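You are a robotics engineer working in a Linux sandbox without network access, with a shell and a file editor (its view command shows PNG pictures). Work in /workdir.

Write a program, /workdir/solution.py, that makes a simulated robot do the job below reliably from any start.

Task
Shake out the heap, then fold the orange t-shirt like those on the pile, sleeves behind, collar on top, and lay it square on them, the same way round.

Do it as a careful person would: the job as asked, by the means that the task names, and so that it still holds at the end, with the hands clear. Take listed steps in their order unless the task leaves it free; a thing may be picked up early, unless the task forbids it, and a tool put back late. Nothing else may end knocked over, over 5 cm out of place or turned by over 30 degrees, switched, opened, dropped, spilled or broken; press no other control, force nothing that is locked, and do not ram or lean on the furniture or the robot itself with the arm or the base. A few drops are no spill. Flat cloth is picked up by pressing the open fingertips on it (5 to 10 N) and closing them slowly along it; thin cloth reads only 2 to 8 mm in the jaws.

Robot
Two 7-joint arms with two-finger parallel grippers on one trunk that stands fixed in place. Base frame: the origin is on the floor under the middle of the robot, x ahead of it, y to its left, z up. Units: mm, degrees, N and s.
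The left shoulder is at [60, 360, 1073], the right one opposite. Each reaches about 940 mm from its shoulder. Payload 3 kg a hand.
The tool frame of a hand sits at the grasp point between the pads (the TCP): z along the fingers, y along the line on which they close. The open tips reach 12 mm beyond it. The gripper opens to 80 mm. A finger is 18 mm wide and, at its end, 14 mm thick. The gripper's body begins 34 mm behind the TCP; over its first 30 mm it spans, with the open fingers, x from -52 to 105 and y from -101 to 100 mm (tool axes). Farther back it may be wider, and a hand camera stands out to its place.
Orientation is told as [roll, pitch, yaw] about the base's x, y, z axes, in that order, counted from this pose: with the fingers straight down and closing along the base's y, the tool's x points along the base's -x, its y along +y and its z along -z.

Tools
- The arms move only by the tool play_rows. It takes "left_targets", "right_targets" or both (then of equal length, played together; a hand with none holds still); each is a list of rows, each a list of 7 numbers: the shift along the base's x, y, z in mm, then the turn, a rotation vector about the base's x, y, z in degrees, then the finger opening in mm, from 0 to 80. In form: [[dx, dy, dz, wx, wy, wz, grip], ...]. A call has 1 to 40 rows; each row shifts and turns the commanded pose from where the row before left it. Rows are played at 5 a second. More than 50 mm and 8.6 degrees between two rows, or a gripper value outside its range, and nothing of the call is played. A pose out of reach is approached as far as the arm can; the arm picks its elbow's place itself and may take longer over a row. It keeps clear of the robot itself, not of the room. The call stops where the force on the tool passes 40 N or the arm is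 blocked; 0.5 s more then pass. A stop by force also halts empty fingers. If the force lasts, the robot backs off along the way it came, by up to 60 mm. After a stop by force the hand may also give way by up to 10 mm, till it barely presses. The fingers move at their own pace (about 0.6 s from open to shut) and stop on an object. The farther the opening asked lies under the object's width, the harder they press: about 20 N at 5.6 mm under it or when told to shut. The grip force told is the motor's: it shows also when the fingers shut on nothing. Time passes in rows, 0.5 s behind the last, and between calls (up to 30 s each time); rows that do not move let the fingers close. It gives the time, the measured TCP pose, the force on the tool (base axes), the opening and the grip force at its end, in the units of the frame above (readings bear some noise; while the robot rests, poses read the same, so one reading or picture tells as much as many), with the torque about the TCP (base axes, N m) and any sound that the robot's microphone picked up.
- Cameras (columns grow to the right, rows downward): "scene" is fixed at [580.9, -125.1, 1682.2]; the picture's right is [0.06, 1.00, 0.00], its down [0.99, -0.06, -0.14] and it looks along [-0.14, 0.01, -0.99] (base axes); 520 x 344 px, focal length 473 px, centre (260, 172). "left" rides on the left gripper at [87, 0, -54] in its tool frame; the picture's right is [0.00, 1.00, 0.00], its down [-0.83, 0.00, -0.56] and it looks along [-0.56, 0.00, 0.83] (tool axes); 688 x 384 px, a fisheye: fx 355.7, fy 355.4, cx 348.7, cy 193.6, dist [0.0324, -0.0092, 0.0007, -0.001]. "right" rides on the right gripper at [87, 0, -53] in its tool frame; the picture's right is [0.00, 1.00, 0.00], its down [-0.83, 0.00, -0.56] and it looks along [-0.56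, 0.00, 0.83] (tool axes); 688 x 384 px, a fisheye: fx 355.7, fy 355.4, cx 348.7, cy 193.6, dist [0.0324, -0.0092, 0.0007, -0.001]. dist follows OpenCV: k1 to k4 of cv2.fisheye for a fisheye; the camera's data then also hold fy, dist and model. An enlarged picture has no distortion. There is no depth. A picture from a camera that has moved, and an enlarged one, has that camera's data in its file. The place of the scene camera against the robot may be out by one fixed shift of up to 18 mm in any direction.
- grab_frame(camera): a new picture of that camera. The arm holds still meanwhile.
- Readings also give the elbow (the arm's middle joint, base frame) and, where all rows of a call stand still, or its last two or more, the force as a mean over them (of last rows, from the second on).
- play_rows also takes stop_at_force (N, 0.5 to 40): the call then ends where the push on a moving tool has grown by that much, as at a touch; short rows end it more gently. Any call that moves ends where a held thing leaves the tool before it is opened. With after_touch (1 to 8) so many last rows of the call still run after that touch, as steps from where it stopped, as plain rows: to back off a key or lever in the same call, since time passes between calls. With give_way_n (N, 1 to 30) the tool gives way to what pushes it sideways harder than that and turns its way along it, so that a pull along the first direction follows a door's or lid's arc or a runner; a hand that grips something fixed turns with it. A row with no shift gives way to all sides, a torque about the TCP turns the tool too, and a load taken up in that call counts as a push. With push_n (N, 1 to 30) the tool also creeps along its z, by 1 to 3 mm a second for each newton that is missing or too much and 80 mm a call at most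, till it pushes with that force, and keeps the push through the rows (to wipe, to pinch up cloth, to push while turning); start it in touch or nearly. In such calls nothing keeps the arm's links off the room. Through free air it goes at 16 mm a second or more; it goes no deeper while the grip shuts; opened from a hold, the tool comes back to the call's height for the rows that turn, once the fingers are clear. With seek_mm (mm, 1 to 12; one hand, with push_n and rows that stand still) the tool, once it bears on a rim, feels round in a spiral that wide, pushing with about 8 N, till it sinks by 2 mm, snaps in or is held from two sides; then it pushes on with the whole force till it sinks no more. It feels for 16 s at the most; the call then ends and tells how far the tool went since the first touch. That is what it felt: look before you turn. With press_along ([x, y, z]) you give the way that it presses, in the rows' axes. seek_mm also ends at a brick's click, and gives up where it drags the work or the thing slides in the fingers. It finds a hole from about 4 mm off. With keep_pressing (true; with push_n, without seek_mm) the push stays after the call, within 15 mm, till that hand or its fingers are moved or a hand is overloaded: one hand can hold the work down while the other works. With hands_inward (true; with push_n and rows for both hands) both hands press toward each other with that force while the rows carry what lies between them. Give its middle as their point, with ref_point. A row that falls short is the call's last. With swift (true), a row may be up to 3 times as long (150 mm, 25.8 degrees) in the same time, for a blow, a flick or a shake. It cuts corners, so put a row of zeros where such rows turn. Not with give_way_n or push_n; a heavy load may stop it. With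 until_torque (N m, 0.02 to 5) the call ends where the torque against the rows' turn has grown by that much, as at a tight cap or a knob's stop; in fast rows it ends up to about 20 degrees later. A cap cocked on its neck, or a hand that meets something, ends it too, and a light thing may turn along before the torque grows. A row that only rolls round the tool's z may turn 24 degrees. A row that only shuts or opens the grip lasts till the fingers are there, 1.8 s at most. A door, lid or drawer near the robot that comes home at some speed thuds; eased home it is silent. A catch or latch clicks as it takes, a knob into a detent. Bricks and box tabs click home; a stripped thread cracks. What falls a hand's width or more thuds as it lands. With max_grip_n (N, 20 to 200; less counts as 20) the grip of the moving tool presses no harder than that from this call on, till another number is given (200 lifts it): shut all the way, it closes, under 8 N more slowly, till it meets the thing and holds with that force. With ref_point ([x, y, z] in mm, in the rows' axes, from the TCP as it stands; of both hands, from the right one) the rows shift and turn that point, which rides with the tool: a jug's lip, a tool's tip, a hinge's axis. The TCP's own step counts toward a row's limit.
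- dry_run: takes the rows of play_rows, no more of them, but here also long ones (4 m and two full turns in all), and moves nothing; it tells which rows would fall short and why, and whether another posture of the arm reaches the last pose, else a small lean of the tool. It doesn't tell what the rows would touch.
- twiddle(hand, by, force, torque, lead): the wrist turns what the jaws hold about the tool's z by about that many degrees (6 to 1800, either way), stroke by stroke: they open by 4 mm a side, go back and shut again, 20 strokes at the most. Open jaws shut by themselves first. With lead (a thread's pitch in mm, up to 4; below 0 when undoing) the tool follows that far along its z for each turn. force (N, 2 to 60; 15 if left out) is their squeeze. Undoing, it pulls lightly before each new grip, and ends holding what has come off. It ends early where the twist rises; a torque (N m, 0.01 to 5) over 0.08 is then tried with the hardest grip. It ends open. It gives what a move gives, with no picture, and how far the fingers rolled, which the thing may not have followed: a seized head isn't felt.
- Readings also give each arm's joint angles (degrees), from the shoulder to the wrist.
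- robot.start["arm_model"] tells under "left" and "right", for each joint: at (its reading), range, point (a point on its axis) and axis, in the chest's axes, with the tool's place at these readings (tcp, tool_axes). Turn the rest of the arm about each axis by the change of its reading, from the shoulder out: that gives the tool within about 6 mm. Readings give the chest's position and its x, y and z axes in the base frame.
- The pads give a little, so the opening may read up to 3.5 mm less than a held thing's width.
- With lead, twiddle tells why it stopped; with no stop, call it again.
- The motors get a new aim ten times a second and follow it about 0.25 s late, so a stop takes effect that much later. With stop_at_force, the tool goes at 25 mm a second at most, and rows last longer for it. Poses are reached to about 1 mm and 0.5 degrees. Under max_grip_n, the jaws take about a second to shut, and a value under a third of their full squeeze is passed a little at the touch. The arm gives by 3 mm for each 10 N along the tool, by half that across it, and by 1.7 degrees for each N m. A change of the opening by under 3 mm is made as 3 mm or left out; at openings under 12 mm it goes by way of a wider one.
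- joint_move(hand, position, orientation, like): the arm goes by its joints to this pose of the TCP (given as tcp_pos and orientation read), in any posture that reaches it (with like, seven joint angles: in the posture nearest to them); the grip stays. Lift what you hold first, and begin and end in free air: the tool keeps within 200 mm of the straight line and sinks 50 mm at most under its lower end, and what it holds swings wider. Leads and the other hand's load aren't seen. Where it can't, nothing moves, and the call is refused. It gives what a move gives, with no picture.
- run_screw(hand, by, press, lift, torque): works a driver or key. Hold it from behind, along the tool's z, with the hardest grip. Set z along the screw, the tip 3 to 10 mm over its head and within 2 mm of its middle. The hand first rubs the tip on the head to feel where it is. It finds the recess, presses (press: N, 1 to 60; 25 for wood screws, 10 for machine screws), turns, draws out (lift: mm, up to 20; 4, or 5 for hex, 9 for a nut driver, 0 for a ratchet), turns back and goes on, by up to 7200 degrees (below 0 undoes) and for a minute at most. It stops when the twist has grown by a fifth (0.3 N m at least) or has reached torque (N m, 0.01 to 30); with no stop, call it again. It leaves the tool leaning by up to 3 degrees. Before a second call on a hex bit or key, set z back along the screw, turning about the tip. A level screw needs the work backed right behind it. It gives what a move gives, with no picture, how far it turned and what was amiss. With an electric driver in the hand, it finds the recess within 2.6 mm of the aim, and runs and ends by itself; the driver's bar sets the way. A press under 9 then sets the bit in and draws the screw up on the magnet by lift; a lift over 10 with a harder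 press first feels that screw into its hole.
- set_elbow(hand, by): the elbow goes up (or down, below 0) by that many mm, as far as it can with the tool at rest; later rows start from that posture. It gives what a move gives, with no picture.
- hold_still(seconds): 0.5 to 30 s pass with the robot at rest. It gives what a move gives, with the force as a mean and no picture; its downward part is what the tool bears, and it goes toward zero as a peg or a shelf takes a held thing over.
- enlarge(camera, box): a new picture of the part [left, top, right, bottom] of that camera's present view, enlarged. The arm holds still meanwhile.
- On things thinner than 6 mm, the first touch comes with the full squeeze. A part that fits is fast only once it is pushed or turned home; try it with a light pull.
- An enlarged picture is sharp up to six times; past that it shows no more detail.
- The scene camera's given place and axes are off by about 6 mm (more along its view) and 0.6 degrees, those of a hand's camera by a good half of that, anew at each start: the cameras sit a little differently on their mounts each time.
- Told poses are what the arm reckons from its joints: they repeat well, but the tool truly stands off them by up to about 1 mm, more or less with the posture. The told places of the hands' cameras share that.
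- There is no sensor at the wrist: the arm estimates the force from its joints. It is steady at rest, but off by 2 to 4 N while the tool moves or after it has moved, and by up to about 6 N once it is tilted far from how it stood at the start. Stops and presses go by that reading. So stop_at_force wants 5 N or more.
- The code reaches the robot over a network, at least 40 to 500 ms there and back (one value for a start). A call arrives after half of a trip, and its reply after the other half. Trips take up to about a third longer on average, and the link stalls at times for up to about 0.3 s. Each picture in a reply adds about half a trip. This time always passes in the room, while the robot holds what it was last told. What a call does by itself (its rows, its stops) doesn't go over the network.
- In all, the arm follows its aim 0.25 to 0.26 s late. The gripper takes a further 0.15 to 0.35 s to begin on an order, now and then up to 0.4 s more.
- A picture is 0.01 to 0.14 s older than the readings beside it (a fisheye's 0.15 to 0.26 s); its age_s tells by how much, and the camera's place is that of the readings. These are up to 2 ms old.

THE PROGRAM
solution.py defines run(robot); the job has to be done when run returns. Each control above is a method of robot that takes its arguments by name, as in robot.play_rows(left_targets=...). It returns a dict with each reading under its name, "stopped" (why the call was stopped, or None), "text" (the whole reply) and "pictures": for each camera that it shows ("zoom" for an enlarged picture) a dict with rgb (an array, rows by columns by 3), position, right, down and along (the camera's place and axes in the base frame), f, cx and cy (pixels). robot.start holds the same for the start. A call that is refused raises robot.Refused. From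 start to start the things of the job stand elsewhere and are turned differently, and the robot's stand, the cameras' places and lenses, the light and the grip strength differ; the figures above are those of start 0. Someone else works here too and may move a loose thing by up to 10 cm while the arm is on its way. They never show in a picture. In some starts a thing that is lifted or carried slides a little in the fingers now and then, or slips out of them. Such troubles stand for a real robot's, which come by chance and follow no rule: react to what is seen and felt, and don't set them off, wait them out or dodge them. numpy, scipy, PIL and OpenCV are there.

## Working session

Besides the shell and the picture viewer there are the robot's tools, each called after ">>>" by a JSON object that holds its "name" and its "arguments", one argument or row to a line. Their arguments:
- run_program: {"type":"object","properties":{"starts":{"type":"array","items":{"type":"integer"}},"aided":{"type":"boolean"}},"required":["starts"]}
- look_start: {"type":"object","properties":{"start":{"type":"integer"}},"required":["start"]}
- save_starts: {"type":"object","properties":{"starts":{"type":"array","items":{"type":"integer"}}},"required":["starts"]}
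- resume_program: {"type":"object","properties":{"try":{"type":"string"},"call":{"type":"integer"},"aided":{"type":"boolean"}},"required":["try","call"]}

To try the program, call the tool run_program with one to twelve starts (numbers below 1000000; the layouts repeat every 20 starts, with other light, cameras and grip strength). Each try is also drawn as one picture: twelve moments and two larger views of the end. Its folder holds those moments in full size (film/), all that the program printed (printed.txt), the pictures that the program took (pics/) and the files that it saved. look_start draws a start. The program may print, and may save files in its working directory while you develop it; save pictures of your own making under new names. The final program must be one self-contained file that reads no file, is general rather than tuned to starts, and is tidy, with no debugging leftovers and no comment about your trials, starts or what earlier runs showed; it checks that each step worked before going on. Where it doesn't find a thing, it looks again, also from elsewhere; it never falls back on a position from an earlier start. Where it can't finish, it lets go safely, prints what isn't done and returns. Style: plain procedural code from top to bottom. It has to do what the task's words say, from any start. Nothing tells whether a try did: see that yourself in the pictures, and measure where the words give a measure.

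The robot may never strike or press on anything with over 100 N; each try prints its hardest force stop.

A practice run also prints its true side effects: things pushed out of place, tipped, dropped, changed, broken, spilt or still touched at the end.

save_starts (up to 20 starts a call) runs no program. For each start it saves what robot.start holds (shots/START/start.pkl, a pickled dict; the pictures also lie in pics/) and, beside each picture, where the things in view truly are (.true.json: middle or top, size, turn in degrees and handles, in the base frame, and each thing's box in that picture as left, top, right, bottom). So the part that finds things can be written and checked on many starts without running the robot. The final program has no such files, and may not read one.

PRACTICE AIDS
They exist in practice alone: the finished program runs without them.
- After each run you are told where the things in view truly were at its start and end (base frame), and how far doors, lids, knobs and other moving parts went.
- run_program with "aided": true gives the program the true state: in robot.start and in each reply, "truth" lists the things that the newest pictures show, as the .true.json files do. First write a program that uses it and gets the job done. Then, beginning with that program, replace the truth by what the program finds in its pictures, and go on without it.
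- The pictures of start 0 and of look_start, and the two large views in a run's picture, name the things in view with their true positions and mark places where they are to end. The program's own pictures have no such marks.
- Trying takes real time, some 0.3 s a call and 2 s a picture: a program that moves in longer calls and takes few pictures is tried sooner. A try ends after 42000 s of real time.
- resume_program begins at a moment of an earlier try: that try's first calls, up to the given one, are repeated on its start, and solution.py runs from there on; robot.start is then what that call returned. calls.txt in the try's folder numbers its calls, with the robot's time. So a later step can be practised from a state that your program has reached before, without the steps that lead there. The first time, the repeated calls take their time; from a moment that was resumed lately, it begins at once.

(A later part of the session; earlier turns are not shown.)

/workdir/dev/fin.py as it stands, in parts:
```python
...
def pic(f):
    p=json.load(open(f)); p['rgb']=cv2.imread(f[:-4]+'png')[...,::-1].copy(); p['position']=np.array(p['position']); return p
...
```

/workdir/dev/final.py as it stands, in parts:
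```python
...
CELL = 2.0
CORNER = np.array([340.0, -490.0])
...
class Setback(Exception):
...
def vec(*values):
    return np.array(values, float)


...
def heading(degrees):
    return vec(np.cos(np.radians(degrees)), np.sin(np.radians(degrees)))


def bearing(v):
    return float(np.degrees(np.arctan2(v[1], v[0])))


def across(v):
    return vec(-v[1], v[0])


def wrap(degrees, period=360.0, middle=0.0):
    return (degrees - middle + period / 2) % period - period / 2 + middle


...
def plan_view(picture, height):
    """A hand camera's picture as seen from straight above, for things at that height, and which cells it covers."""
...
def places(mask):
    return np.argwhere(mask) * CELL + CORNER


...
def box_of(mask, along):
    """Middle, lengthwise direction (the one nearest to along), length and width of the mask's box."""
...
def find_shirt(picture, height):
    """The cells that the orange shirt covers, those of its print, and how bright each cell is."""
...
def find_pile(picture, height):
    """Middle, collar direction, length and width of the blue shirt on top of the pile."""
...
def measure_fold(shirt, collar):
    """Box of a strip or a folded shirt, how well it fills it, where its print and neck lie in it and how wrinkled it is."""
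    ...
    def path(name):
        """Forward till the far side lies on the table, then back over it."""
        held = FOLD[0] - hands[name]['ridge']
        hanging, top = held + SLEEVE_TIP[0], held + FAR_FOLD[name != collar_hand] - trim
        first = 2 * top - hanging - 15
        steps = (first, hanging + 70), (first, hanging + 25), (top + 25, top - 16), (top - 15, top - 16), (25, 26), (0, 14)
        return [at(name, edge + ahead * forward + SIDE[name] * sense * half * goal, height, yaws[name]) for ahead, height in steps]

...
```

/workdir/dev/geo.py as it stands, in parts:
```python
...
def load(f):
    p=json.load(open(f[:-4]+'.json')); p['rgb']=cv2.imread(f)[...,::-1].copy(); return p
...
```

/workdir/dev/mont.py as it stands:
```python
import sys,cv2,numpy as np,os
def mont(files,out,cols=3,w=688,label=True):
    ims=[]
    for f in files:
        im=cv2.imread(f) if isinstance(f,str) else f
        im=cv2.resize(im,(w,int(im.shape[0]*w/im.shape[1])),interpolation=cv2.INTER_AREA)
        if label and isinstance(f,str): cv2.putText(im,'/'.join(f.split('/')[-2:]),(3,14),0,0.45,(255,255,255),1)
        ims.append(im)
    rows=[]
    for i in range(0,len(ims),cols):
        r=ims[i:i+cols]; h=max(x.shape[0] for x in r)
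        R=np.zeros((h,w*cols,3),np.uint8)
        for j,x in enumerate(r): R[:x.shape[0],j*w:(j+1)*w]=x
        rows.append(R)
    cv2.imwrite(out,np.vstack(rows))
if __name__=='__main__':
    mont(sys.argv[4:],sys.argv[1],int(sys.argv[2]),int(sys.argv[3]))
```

```bash
cd /workdir; cat > dev/true_021.txt <<'E'
112 572 471 -100 569 483 676 468
113 637 393 -78 624 398 732 425
114 635 507 -101 618 520 727 503
115 602 504 -98 599 512 716 498
116 584 390 -94 574 393 701 396
117 586 431 -61 572 432 674 485
118 612 390 -75 603 385 715 405
119 616 392 -92 612 401 729 399
120 574 458 -65 566 458 664 517
121 597 466 -117 587 470 684 409
122 640 446 -91 634 454 745 454
123 615 388 -55 604 385 700 429
E
ls runs/021_start112 ; ls runs/021_start112/pics | wc -l; python3 dev/fin.py 021; cmp solution.py dev/final_021.py
```

```text
calls.txt
film
film.png
pics
printed.txt
solution.py
56
112 LxW 221x190 (pile seen 213x178, true 229x189) edges vs true box far -5 near -4 L +10 R -11 | turn +2 fill 0.926 sticks [11  2  4  4] wr 3.8 ds 2.4 | true mid [-5 11] neck [103  15]
113 LxW 220x190 (pile seen 214x179, true 229x189) edges vs true box far -12 near +2 L +13 R -11 | turn +3 fill 0.920 sticks [10  3  7  3] wr 2.1 ds 1.4 | true mid [-12   8] neck [100  12]
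114 LxW 225x186 (pile seen 215x179, true 229x189) edges vs true box far -24 near +19 L +10 R -14 | turn +1 fill 0.934 sticks [13  2  5  3] wr 3.8 ds 2.4 | true mid [-19  10] neck [91 14]
115 LxW 230x178 (pile seen 216x181, true 229x189) edges vs true box far +7 near -7 L +4 R -16 | turn -0 fill 0.926 sticks [11  5  4  4] wr 2.6 ds 1.3 | true mid [-4  8] neck [114  10]
116 LxW 233x187 (pile seen 215x179, true 229x189) edges vs true box far +1 near +5 L -5 R -1 | turn +3 fill 0.938 sticks [11  3  2  6] wr 1.9 ds 2.3 | true mid [-10   2] neck [116  14]
117 LxW 229x182 (pile seen 215x180, true 229x189) edges vs true box far -9 near +8 L +6 R -14 | turn +1 fill 0.933 sticks [11  2  6  5] wr 2.3 ds 2.9 | true mid [-12   8] neck [103   5]
118 LxW 226x197 (pile seen 215x179, true 229x189) edges vs true box far -11 near +7 L -1 R +9 | turn -2 fill 0.899 sticks [11  5 12  7] wr 2.5 ds 1.6 | true mid [-10  -3] neck [103 -12]
119 LxW 225x197 (pile seen 213x177, true 229x189) edges vs true box far +3 near -7 L +13 R -8 | turn +2 fill 0.924 sticks [10  4  6  8] wr 2.1 ds 2.2 | true mid [-4  9] neck [113  11]
120 LxW 226x199 (pile seen 216x181, true 229x189) edges vs true box far -4 near +1 L +10 R -1 | turn +3 fill 0.907 sticks [10  3  6 10] wr 2.1 ds 2.2 | true mid [-7  3] neck [107  15]
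121 LxW 224x182 (pile seen 215x179, true 229x189) edges vs true box far -2 near -2 L -6 R -2 | turn +2 fill 0.932 sticks [11  3  5  3] wr 2.9 ds 1.5 | true mid [-11  -1] neck [103 -11]
122 LxW 230x197 (pile seen 219x182, true 229x189) edges vs true box far +3 near -4 L +9 R -2 | turn -1 fill 0.905 sticks [13  5  8  5] wr 2.8 ds 2.3 | true mid [-6  8] neck [105  10]
123 LxW 218x170 (pile seen 211x176, true 229x189) edges vs true box far -12 near +1 L -1 R -20 | turn +1 fill 0.918 sticks [12  3  4  5] wr 3.4 ds 3.0 | true mid [-11   4] neck [ 93 -15]
```

View /tmp/m.png

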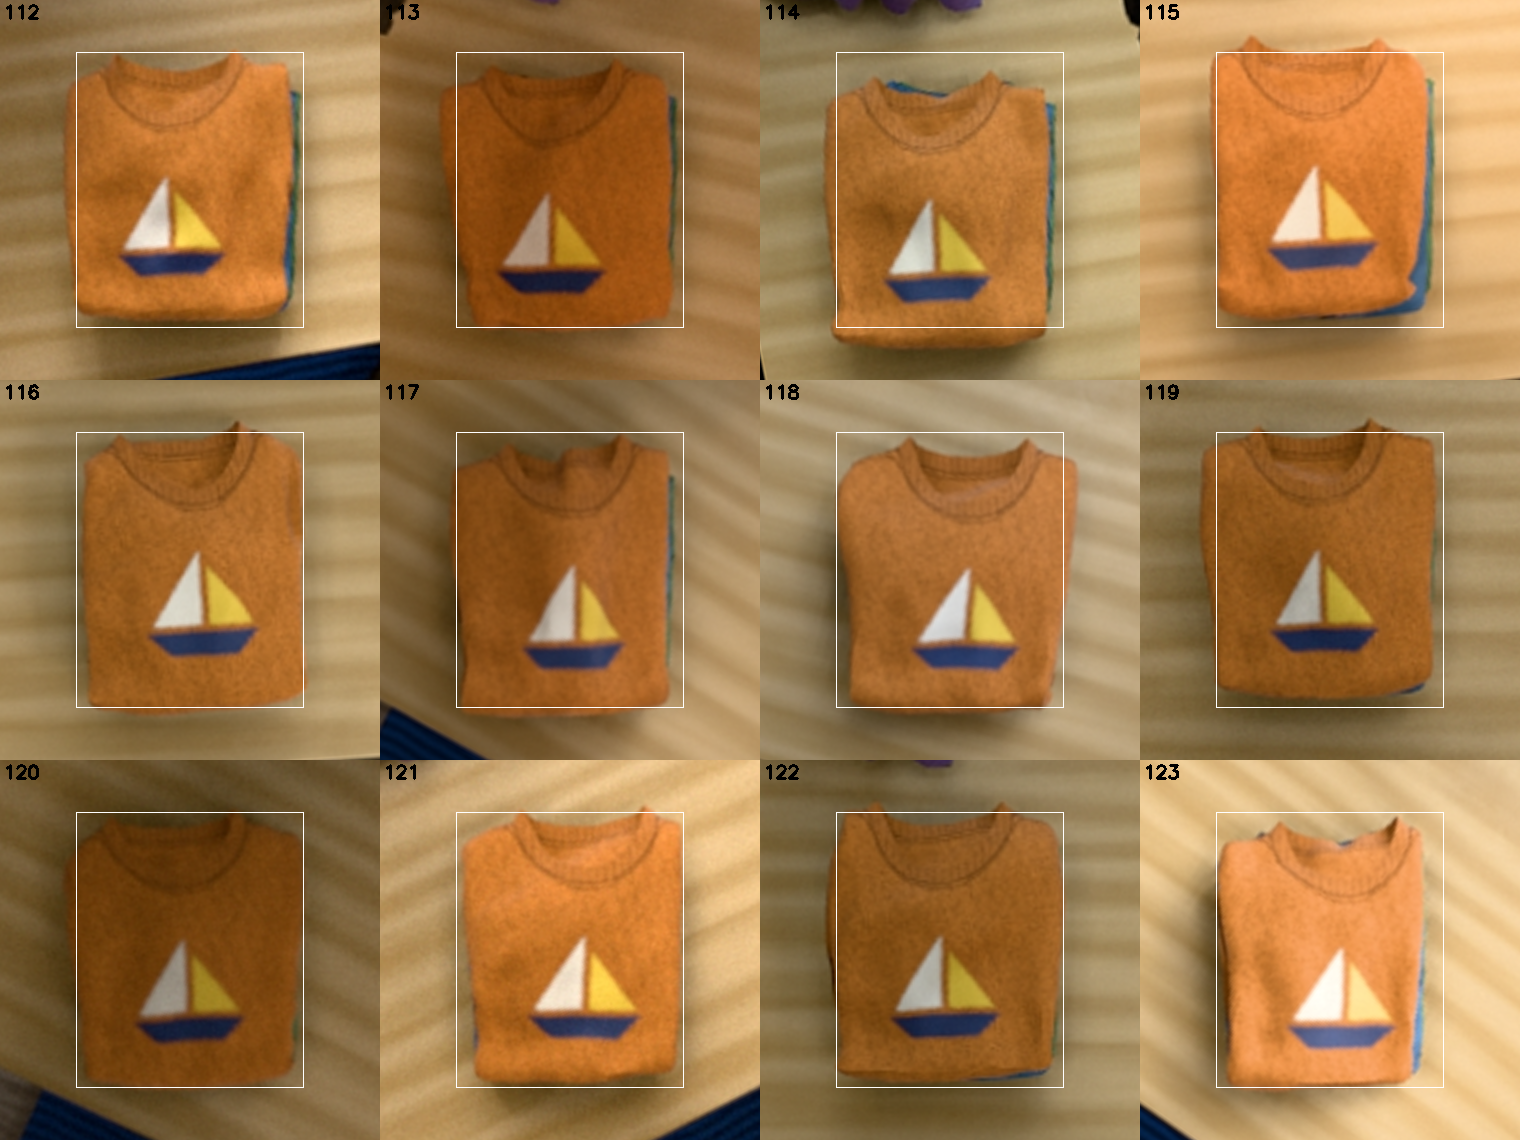

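```bash
cd /workdir; cat dev/seq.py; python3 dev/seq.py 021 112 113 115 116 119 122 2>&1 | cut -c1-220 | head -150
```

```text
import sys; sys.path.insert(0,'/workdir/dev')
from fin import *
T=[]
for k in sys.argv[2:]:
    d='/workdir/runs/%s_start%s'%(sys.argv[1],k)
    ts=[float(l.split()[1]) for l in open(d+'/calls.txt') if 'grab_frame' in l]
    fs=sorted(glob.glob(d+'/pics/*.json'),key=lambda f:int(f.split('/')[-1].split('_')[0]))
    fs=[f for f in fs if int(f.split('/')[-1].split('_')[0])>0 and 'scene' not in f]
    gs=[]
    for f in fs:
        p=pic(f)
        if abs(p['position'][0]-447)<60 and p['position'][2]>1300 and abs(abs(p['position'][1])-70)<15: gs.append((f,p))
    for f,p in gs:
        im=plan_view(p,746)[0].astype(np.uint8)[20:290,20:400,::-1][::-1,::-1].copy(); txt='%s/%s'%(k,f.split('/')[-1][:-5][:5]); t2=''
        if 'right' in f:
            try:
                s=find_shirt(p,748); pts=places(s['mask']); v,a=np.linalg.eigh(np.cov(pts.T))
                c=a[:,1]
                if area_of(s['print'])>1500 and (places(s['print']).mean(0)-pts.mean(0))@c<0: c=-c
                m=measure_fold(s,c)
                if m['length']>385 and m['width']<235 and m['fill']>0.8: t2='W%.0f f%.3f b%.0f n%.0f d%.1f L%.0f'%(m['width'],m['fill'],m['print'][1],m['neck'],m['distortion'],m['length'])
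            except Setback: pass
        cv2.putText(im,txt,(3,20),0,0.7,(0,0,0),2); cv2.putText(im,t2,(3,262),0,0.62,(255,255,255),2); T.append(im)
print(len(T)); mont(T,'/tmp/m.png',8,240)
155
```

```bash
cd /workdir; head -5 runs/021_start122/calls.txt; grep -v "play_rows$\|grab_frame$\|hold_still$\|joint_move$" runs/021_start1*/calls.txt | head -20; echo; awk '{printf "%s:%s(%.1f) ", $1, substr($4,1,1), $2-p; p=$2} END{print ""}' runs/021_start122/calls.txt; echo;  awk '{printf "%s:%s(%.1f) ", $1, substr($4,1,1), $2-p; p=$2} END{print ""}' runs/021_start114/calls.txt; echo; tail -32 runs/021_start115/calls.txt | awk '{printf "%s:%s@%s(%.1f) ", $1, substr($4,1,1), $2, $2-p; p=$2} END{print ""}'
```

```text
1 2.0 s play_rows
2 7.2 s play_rows
3 8.0 s play_rows
4 10.2 s play_rows
5 15.4 s play_rows

1:p(2.0) 2:p(5.2) 3:p(0.8) 4:p(2.2) 5:p(5.2) 6:p(0.8) 7:p(2.6) 8:h(1.2) 9:g(0.1) 10:p(3.9) 11:p(2.9) 12:p(1.1) 13:p(4.3) 14:p(2.1) 15:p(4.4) 16:g(0.2) 17:p(2.2) 18:p(1.4) 19:p(2.9) 20:p(1.1) 21:p(2.9) 22:p(2.2) 23:p(4.3) 24:p(2.0) 25:p(2.7) 26:h(1.2) 27:g(0.2) 28:p(3.6) 29:p(1.3) 30:p(5.8) 31:p(1.4) 32:p(1.1) 33:p(2.9) 34:p(2.1) 35:p(4.9) 36:p(3.0) 37:p(3.7) 38:h(1.2) 39:g(0.1) 40:p(4.2) 41:p(1.4) 42:p(3.7) 43:p(1.7) 44:p(2.6) 45:p(0.8) 46:p(4.9) 47:p(1.1) 48:p(3.4) 49:p(2.3) 50:p(4.4) 51:p(2.9) 52:p(3.4) 53:h(1.2) 54:g(0.2) 55:p(3.0) 56:h(1.1) 57:g(0.2) 58:p(2.2) 59:p(5.1) 60:p(0.9) 61:p(1.7) 62:h(1.2) 63:g(0.2) 64:p(4.0) 65:p(2.8) 66:p(2.7) 67:p(1.8) 68:p(2.3) 69:h(1.2) 70:g(0.2) 71:p(4.8) 72:p(1.5) 73:p(1.4) 74:p(13.1) 75:p(1.4) 76:p(4.8) 77:p(3.7) 78:h(1.9) 79:p(4.5) 80:p(2.9) 81:p(2.5) 82:p(2.5) 83:j(2.5) 84:j(2.7) 85:h(1.2) 86:p(1.7) 87:p(1.5) 88:p(1.1) 89:p(1.3) 90:p(1.4) 91:p(1.1) 92:p(1.3) 93:p(1.5) 94:p(1.1) 95:p(1.1) 96:p(1.5) 97:h(1.2) 98:g(0.2) 99:p(1.2) 100:h(1.2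) 101:g(0.2) 102:p(4.4) 103:p(2.7) 104:p(2.7) 105:p(1.7) 106:p(2.5) 107:h(1.2) 108:g(0.2) 109:p(1.2) 110:h(1.2) 111:g(0.2) 112:p(1.6) 113:h(1.2) 

1:p(2.0) 2:p(5.2) 3:p(0.8) 4:p(2.2) 5:p(5.2) 6:p(0.9) 7:p(2.5) 8:h(1.3) 9:g(0.1) 10:p(3.7) 11:p(2.9) 12:p(1.1) 13:p(4.3) 14:p(2.1) 15:p(4.3) 16:g(0.2) 17:p(2.3) 18:p(1.3) 19:p(2.8) 20:p(1.7) 21:p(2.9) 22:p(2.2) 23:p(4.3) 24:p(7.4) 25:p(2.3) 26:h(1.3) 27:g(0.2) 28:p(3.8) 29:p(1.4) 30:p(3.4) 31:p(1.1) 32:p(1.3) 33:p(0.9) 34:p(10.1) 35:p(1.1) 36:p(2.9) 37:p(2.1) 38:p(4.3) 39:p(2.2) 40:p(3.1) 41:h(1.2) 42:g(0.2) 43:p(4.2) 44:p(1.3) 45:p(3.7) 46:p(1.9) 47:p(1.3) 48:p(0.9) 49:p(4.9) 50:p(1.1) 51:p(3.9) 52:p(2.1) 53:p(4.7) 54:p(3.1) 55:p(2.8) 56:h(1.3) 57:g(0.1) 58:p(3.0) 59:h(1.3) 60:g(0.2) 61:p(2.2) 62:p(4.7) 63:p(0.9) 64:p(1.7) 65:h(1.2) 66:g(0.2) 67:p(4.4) 68:p(2.9) 69:p(2.7) 70:p(1.7) 71:p(2.5) 72:h(1.2) 73:g(0.2) 74:p(5.1) 75:p(1.5) 76:p(1.3) 77:p(4.3) 78:p(1.1) 79:p(5.4) 80:p(3.1) 81:h(1.9) 82:p(3.7) 83:p(2.2) 84:p(1.8) 85:p(2.7) 86:j(3.5) 87:h(1.2) 88:p(2.2) 89:p(1.3) 90:p(1.1) 91:p(2.0) 92:p(1.5) 93:p(1.9) 94:p(2.0) 95:p(1.3) 96:p(1.9) 97:p(1.1) 98:p(1.7) 99:j(2.7) 100:h(1.2) 101:g(0.2) 102:p(1.3) 103:h(1.2) 104:g(0.2) 105:p(4.7) 106:p(2.7) 107:p(2.7) 108:p(1.7) 109:p(2.7) 110:h(1.2) 111:g(0.2) 112:p(1.3) 113:h(1.2) 114:g(0.1) 115:p(1.7) 116:h(1.2) 

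551:p@1489.1(1489.1) 552:p@1490.4(1.3) 553:p@1491.7(1.3) 554:p@1493.5(1.8) 555:h@1494.9(1.4) 556:g@1495.3(0.4) 557:p@1496.9(1.6) 558:h@1498.3(1.4) 559:g@1498.7(0.4) 560:p@1503.7(5.0) 561:p@1506.7(3.0) 562:p@1508.5(1.8) 563:p@1510.9(2.4) 564:p@1514.8(3.9) 565:p@1516.5(1.7) 566:h@1517.9(1.4) 567:g@1518.3(0.4) 568:p@1520.3(2.0) 569:h@1521.7(1.4) 570:g@1522.1(0.4) 571:p@1526.9(4.8) 572:p@1529.8(2.9) 573:p@1532.8(3.0) 574:p@1534.7(1.9) 575:p@1537.6(2.9) 576:h@1539.0(1.4) 577:g@1539.5(0.5) 578:p@1541.0(1.5) 579:h@1542.5(1.5) 580:g@1542.9(0.4) 581:p@1544.9(2.0) 582:h@1546.3(1.4) 
```

View /tmp/m.png

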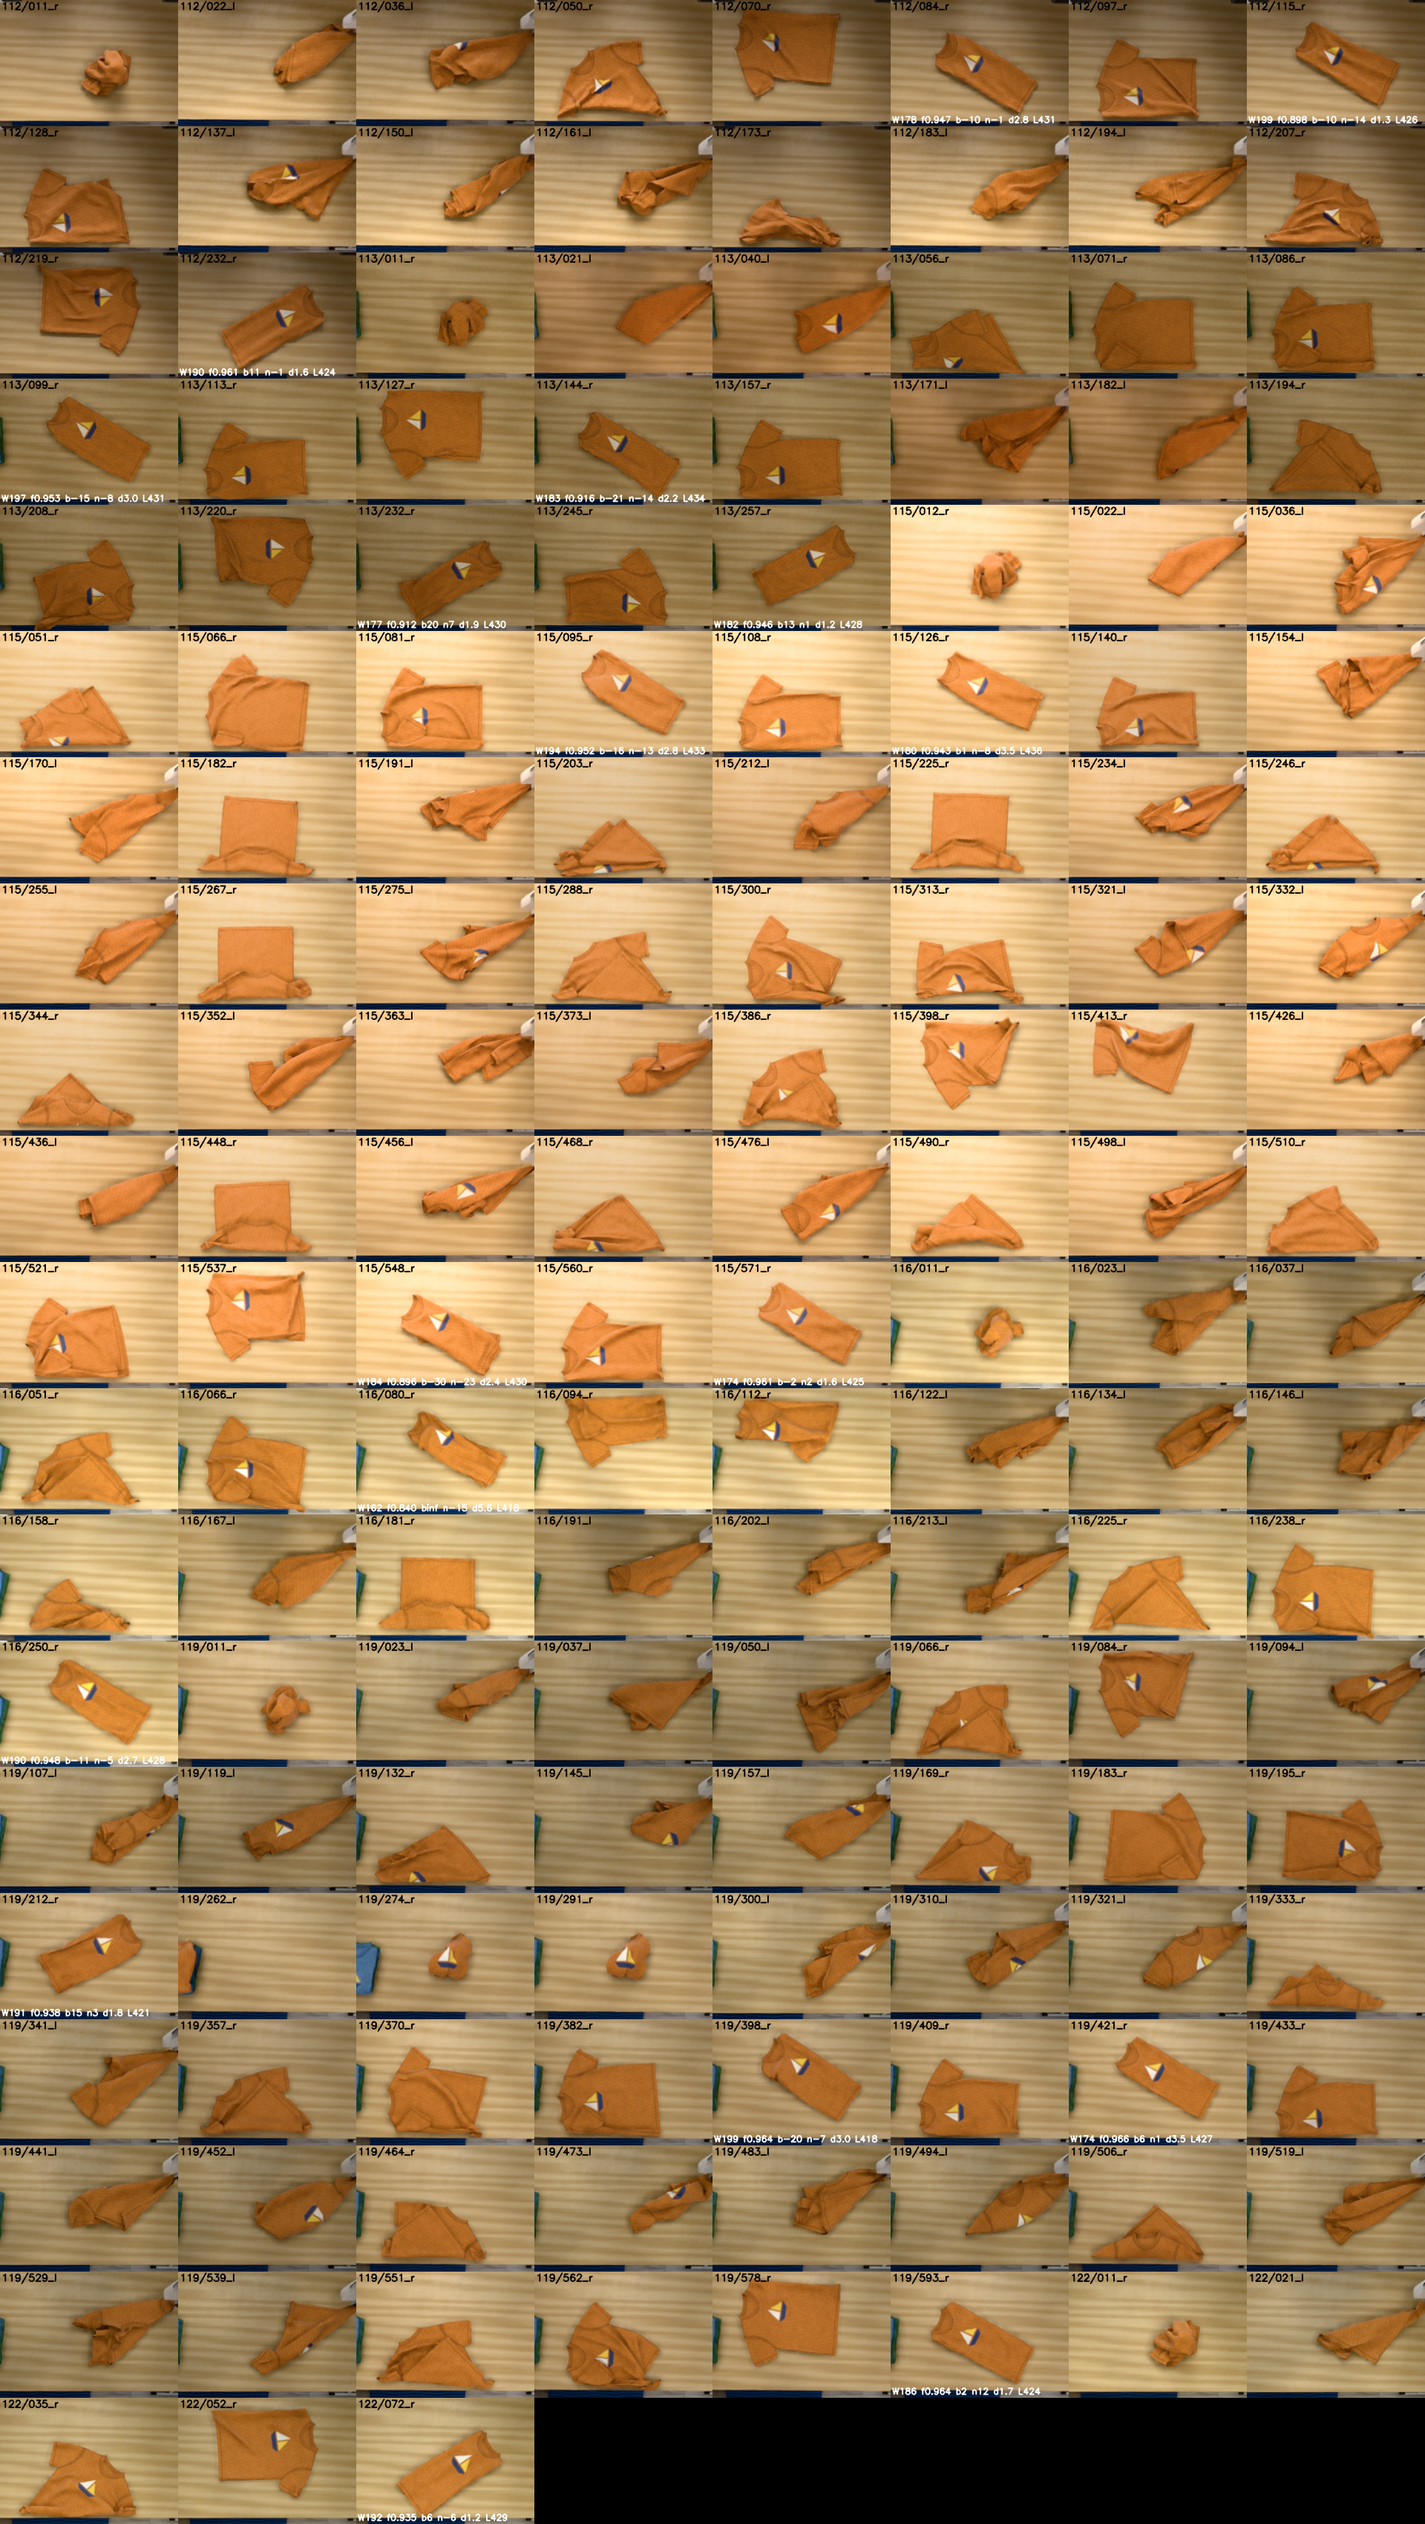

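```bash
cd /workdir; ls shots | head -30; python3 - <<'E'
import glob,json,numpy as np
seen=set()
for d in sorted(glob.glob('shots/*'),key=lambda s:int(s.split('/')[-1]))[:40]:
    out={}
    for f in glob.glob(d+'/pics/*.true.json'):
        t=json.load(open(f))
        things=t if isinstance(t,list) else t.get('things',t)
        for th in things:
            if 'folded' in json.dumps(th): out[round(th['middle'][2])]=th
    if len(out)==2:
        if not seen: print(out); seen.add(1)
        g,b=[out[k] for k in sorted(out)]
        key=[k for k in b if 'turn' in k][0]
        a=np.radians(b[key]+90); w=np.array([np.cos(a),np.sin(a)]); n=np.array([-w[1],w[0]])
        dd=np.array(g['middle'][:2])-b['middle'][:2]
        print(d, b['middle'], b[key], 'green-blue along %.0f across %.0f'%(dd@w,dd@n), 'turn',g[key]-b[key], b.get('size'), g.get('size'))
E
cat dev/true_019.txt
```

```text
0
1
10
11
12
13
14
15
16
17
18
19
2
3
4
5
6
7
8
9
100 578 458 -64 573 454 686 489
101 593 462 -117 590 459 691 399
102 653 450 -88 650 456 766 468
103 616 389 -56 608 385 717 438
104 611 484 -108 609 486 720 447
105 621 479 -105 619 479 731 459
106 616 393 -62 601 393 704 439
107 630 460 -109 621 456 721 409
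108 601 425 -61 590 430 680 496
109 592 414 -96 586 415 700 397
110 610 390 -67 607 386 717 431
111 561 383 -90 558 390 674 395Traceback (most recent call last):
  File "<stdin>", line 9, in <module>
KeyError: 'middle'
```

```bash
cd /workdir; cat > dev/bias.py <<'E'
import sys; sys.path.insert(0,'/workdir/dev')
from fin import *
for l in open('/workdir/dev/true_%s.txt'%sys.argv[1]):
    k,x,y,yaw,ox,oy,nx,ny=map(float,l.split()); c=vec(x,y); w=heading(yaw+90); F=np.array([w,across(w)]).T
    fs=sorted(glob.glob('/workdir/runs/%s_start%d/pics/*_left.json'%(sys.argv[1],k)),key=lambda f:int(f.split('/')[-1].split('_')[0]))
    near=[(f,pic(f)) for f in fs]; near=[(f,p) for f,p in near if 1100<p['position'][2]<1270 and int(f.split('/')[-1].split('_')[0])>0]
    piles=[]; 
    for i,(f,p) in enumerate(near):
        try: piles.append((i,find_pile(p,772)))
        except Setback: pass
    i,(pm,pc,pl,pw)=piles[-1]
    P=np.array([pc,across(pc)]).T
    m0=measure_fold(find_shirt(near[i+1][1],796),pc); m1=measure_fold(find_shirt(near[-1][1],796),w)
    h=piles[0][1]
    print('%d before push: off %s LxW %.0fx%.0f turn %+.0f | after: cam-true %s  true %s LxW %.0fx%.0f turn %+.0f| home seen %s %.0f, end true %s %.0f'%(k,np.round((m0['middle']-pm)@P),m0['length'],m0['width'],wrap(bearing(m0['collar'])-bearing(pc)),np.round((m1['middle']-c)@F),np.round((vec(ox,oy)-c)@F),m1['length'],m1['width'],wrap(bearing(m1['collar'])-yaw-90),h[0].round(),bearing(h[1])-90,c,yaw))
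E
python3 dev/bias.py 021
```

```text
112 before push: off [1. 9.] LxW 220x190 turn +2 | after: cam-true [-1. 10.]  true [-5. 11.] LxW 221x190 turn +2| home seen [571. 468.] -103, end true [572. 471.] -100
113 before push: off [-4.  8.] LxW 219x191 turn +3 | after: cam-true [-8. 11.]  true [-12.   8.] LxW 220x190 turn +3| home seen [642. 390.] -79, end true [637. 393.] -78
114 before push: off [-9.  5.] LxW 225x187 turn +3 | after: cam-true [-21.  12.]  true [-19.  10.] LxW 225x186 turn +1| home seen [627. 506.] -103, end true [635. 507.] -101
115 before push: off [5. 3.] LxW 230x179 turn -2 | after: cam-true [ 7. 10.]  true [-4.  8.] LxW 230x178 turn -0| home seen [621. 501.] -100, end true [602. 504.] -98
116 before push: off [ 4. -1.] LxW 234x185 turn +2 | after: cam-true [-2. -3.]  true [-10.   2.] LxW 233x187 turn +3| home seen [581. 390.] -95, end true [584. 390.] -94
117 before push: off [-2.  3.] LxW 228x181 turn +2 | after: cam-true [-9.  9.]  true [-12.   8.] LxW 229x182 turn +1| home seen [596. 433.] -64, end true [586. 431.] -61
118 before push: off [-2. -7.] LxW 225x196 turn +0 | after: cam-true [-9. -3.]  true [-10.  -3.] LxW 226x197 turn -2| home seen [616. 389.] -78, end true [612. 390.] -75
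119 before push: off [5. 7.] LxW 225x195 turn +2 | after: cam-true [5. 9.]  true [-4.  9.] LxW 225x197 turn +2| home seen [617. 388.] -93, end true [616. 392.] -92
120 before push: off [0. 0.] LxW 226x199 turn +2 | after: cam-true [-3.  3.]  true [-7.  3.] LxW 226x199 turn +3| home seen [590. 462.] -66, end true [574. 458.] -65
121 before push: off [-0. -7.] LxW 224x183 turn +3 | after: cam-true [-0. -3.]  true [-11.  -1.] LxW 224x182 turn +2| home seen [597. 464.] -119, end true [597. 466.] -117
122 before push: off [-0.  2.] LxW 229x196 turn -1 | after: cam-true [4. 5.]  true [-6.  8.] LxW 230x197 turn -1| home seen [650. 446.] -90, end true [640. 446.] -91
123 before push: off [-3. -3.] LxW 217x170 turn +2 | after: cam-true [-6.  8.]  true [-11.   4.] LxW 218x170 turn +1| home seen [624. 393.] -56, end true [615. 388.] -55
```

```bash
cd /workdir; ls shots/0/pics; head -c 1500 shots/0/pics/*left.true.json; echo; head -c 1500 shots/3/pics/*left.true.json; echo; cat dev/pk.py | head -40
```

```text
000_left.json
000_left.png
000_left.true.json
000_right.json
000_right.png
000_right.true.json
000_scene.json
000_scene.png
000_scene.true.json
{"time_s": 0.0, "things": [{"name": "small t-shirt", "centre": [612.0, -149.0, 772.0], "corners": [[713.0, -200.0, 744.0], [564.0, -32.0, 748.0], [514.0, -105.0, 742.0], [683.0, -249.0, 744.0]], "top_z": 851.0, "own_corners": [[691.0, -145.0, 741.0], [619.0, -154.0, 741.0], [563.0, -51.0, 741.0], [667.0, -226.0, 741.0]], "lies_open": 0.2, "neck": [528.0, -127.0, 745.0], "box": [-3, -34, 199, 174]}, {"name": "folded t-shirt", "centre": [594.0, 464.0, 771.0], "size": [189.0, 229.0, 21.0], "yaw": -66.0, "tilt": 0, "foot_top_z": [761.0, 782.0], "box": [560, -77, 742, 181]}, {"name": "folded t-shirt", "centre": [606.0, 460.0, 750.0], "size":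 [189.0, 229.0, 21.0], "yaw": -69.0, "tilt": 0, "foot_top_z": [738.0, 762.0], "box": [560, -36, 666, 174]}]}
{"time_s": 0.0, "things": [{"name": "small t-shirt", "centre": [612.0, -149.0, 772.0], "corners": [[713.0, -200.0, 744.0], [564.0, -32.0, 748.0], [514.0, -105.0, 742.0], [683.0, -249.0, 744.0]], "top_z": 851.0, "own_corners": [[691.0, -145.0, 741.0], [619.0, -154.0, 741.0], [563.0, -51.0, 741.0], [667.0, -226.0, 741.0]], "lies_open": 0.2, "neck": [528.0, -127.0, 745.0], "box": [54, -102, 278, 114]}]}
"""packets vs the strips they came from"""
import glob,pickle,re,sys,numpy as np,cv2
G={}; exec(open('/workdir/dev/final.py').read(),G); globals().update({k:v for k,v in G.items() if not k.startswith('__')})
for run in sys.argv[1:]:
  for f in sorted(glob.glob(f'/workdir/runs/{run}_start*/*_placed.pkl')):
    d,n=f.rsplit('/',1)
    p,T=pickle.load(open(f,'rb')); P=T['folde_top']; w=heading(P['yaw']+90); o=across(w); c=np.array(P['centre'][:2])
    s=find_shirt(p,797); m=measure_fold(s,w); 
    ed=lambda s,mid,w,a:[(end_of(s['mask'],mid+a*w,q*across(w))-mid)@across(w) for q in (1,-1)]
    pe=np.array([ed(s,c,w,a) for a in (70,20,-30,-80)])
    g=[x for x in sorted(glob.glob(d+'/*_strip.pkl')) if x<f][-1]
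    p2,T2=pickle.load(open(g,'rb')); s2=find_shirt(p2,750); nk=np.array(T2['small']['neck'][:2]); m2=measure_fold(s2,nk-places(s2['mask']).mean(0))
    se=np.array([ed(s2,m2['middle'],m2['collar'],a+110) for a in (70,20,-30,-80)])
    t=T['small']; nk2=(np.array(t['neck'][:2])-m['middle'])@across(m['collar'])
    print(d.split('/')[-1].replace('_start','/').ljust(6),n[:2],'hd%+3.0f th%+3.0f'%(bearing(m2['collar']),bearing(w)),'strip',(se[:,0]-se[:,1]).round().astype(int),'pack L',pe[:,0].round().astype(int),'R',pe[:,1].round().astype(int),'dW',((pe[:,0]-pe[:,1])-(se[:,0]-se[:,1])).round().astype(int),'LW %.0f %.0f fill %.3f'%(m['length'],m['width'],m['fill']),'neck %+.0f>%+.0f'%((nk-m2['middle'])@across(m2['collar']),nk2),'boat %+.0f>%+.0f'%(m2['print'][1],m['print'][1]),'top',int(t['top_z']))
```

```bash
cd /workdir; ls runs/021_start115/pics | grep png | sort -n | tail -9; ls runs/021_start115/film; python3 - <<'E'
import sys; sys.path.insert(0,'/workdir/dev')
from fin import *
T=[]
fs=sorted(glob.glob('/workdir/runs/021_start115/pics/*_left.json'),key=lambda f:int(f.split('/')[-1].split('_')[0]))[-8:]
for f in fs:
    p=pic(f); im=plan_view(p,780)[0].astype(np.uint8)[20:280,290:550,::-1][::-1,::-1].copy(); im=cv2.resize(im,None,fx=1.5,fy=1.5)
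    t=''
    try:
        m,c,l,w=find_pile(p,772); t='%s %.0f'%(m.round(),bearing(c))
    except Setback:
        m,c,l,w=box_of(find_shirt(p,796)['mask'],heading(0)); t='o %s %.0f'%(m.round(),bearing(c))
    cv2.putText(im,f.split('/')[-1][:3]+' '+t,(3,20),0,0.6,(0,0,0),2); T.append(im)
mont(T,'/tmp/m.png',4,390)
# rejected strips, enlarged
T=[]
for k,n in ((112,84),(115,95),(115,126),(119,398),(119,421),(113,99),(116,250),(112,115)):
    p=pic('/workdir/runs/021_start%d/pics/%03d_right.json'%(k,n)); s=find_shirt(p,750); pts=places(s['mask']); c=np.linalg.eigh(np.cov(pts.T))[1][:,1]
    if (places(s['print']).mean(0)-pts.mean(0))@c<0: c=-c
    m=measure_fold(s,c); im=plan_view(p,750)[0].astype(np.uint8)[...,::-1].copy()
    i,j=((m['middle']+110*m['collar']-CORNER)/CELL); M=cv2.getRotationMatrix2D((float(j),float(i)),180-bearing(m['collar']),2.6); M[:,2]+=np.array([190-j,190-i])
    im=cv2.warpAffine(im,M,(380,380),flags=cv2.INTER_CUBIC); cv2.putText(im,'%d/%d d%.1f W%.0f n%.0f'%(k,n,m['distortion'],m['width'],m['neck']),(3,18),0,0.6,(0,0,0),2); T.append(im)
mont(T,'/tmp/m1.png',4,380)
E
```

```text
574_left.png
580_left.png
588_left.png
616_left.png
619_left.png
628_left.png
631_left.png
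638_left.png
641_left.png
00_0s.png
01_44s.png
02_101s.png
03_147s.png
04_243s.png
05_353s.png
06_548s.png
07_757s.png
08_940s.png
09_1099s.png
10_1354s.png
11_1547s.png
```

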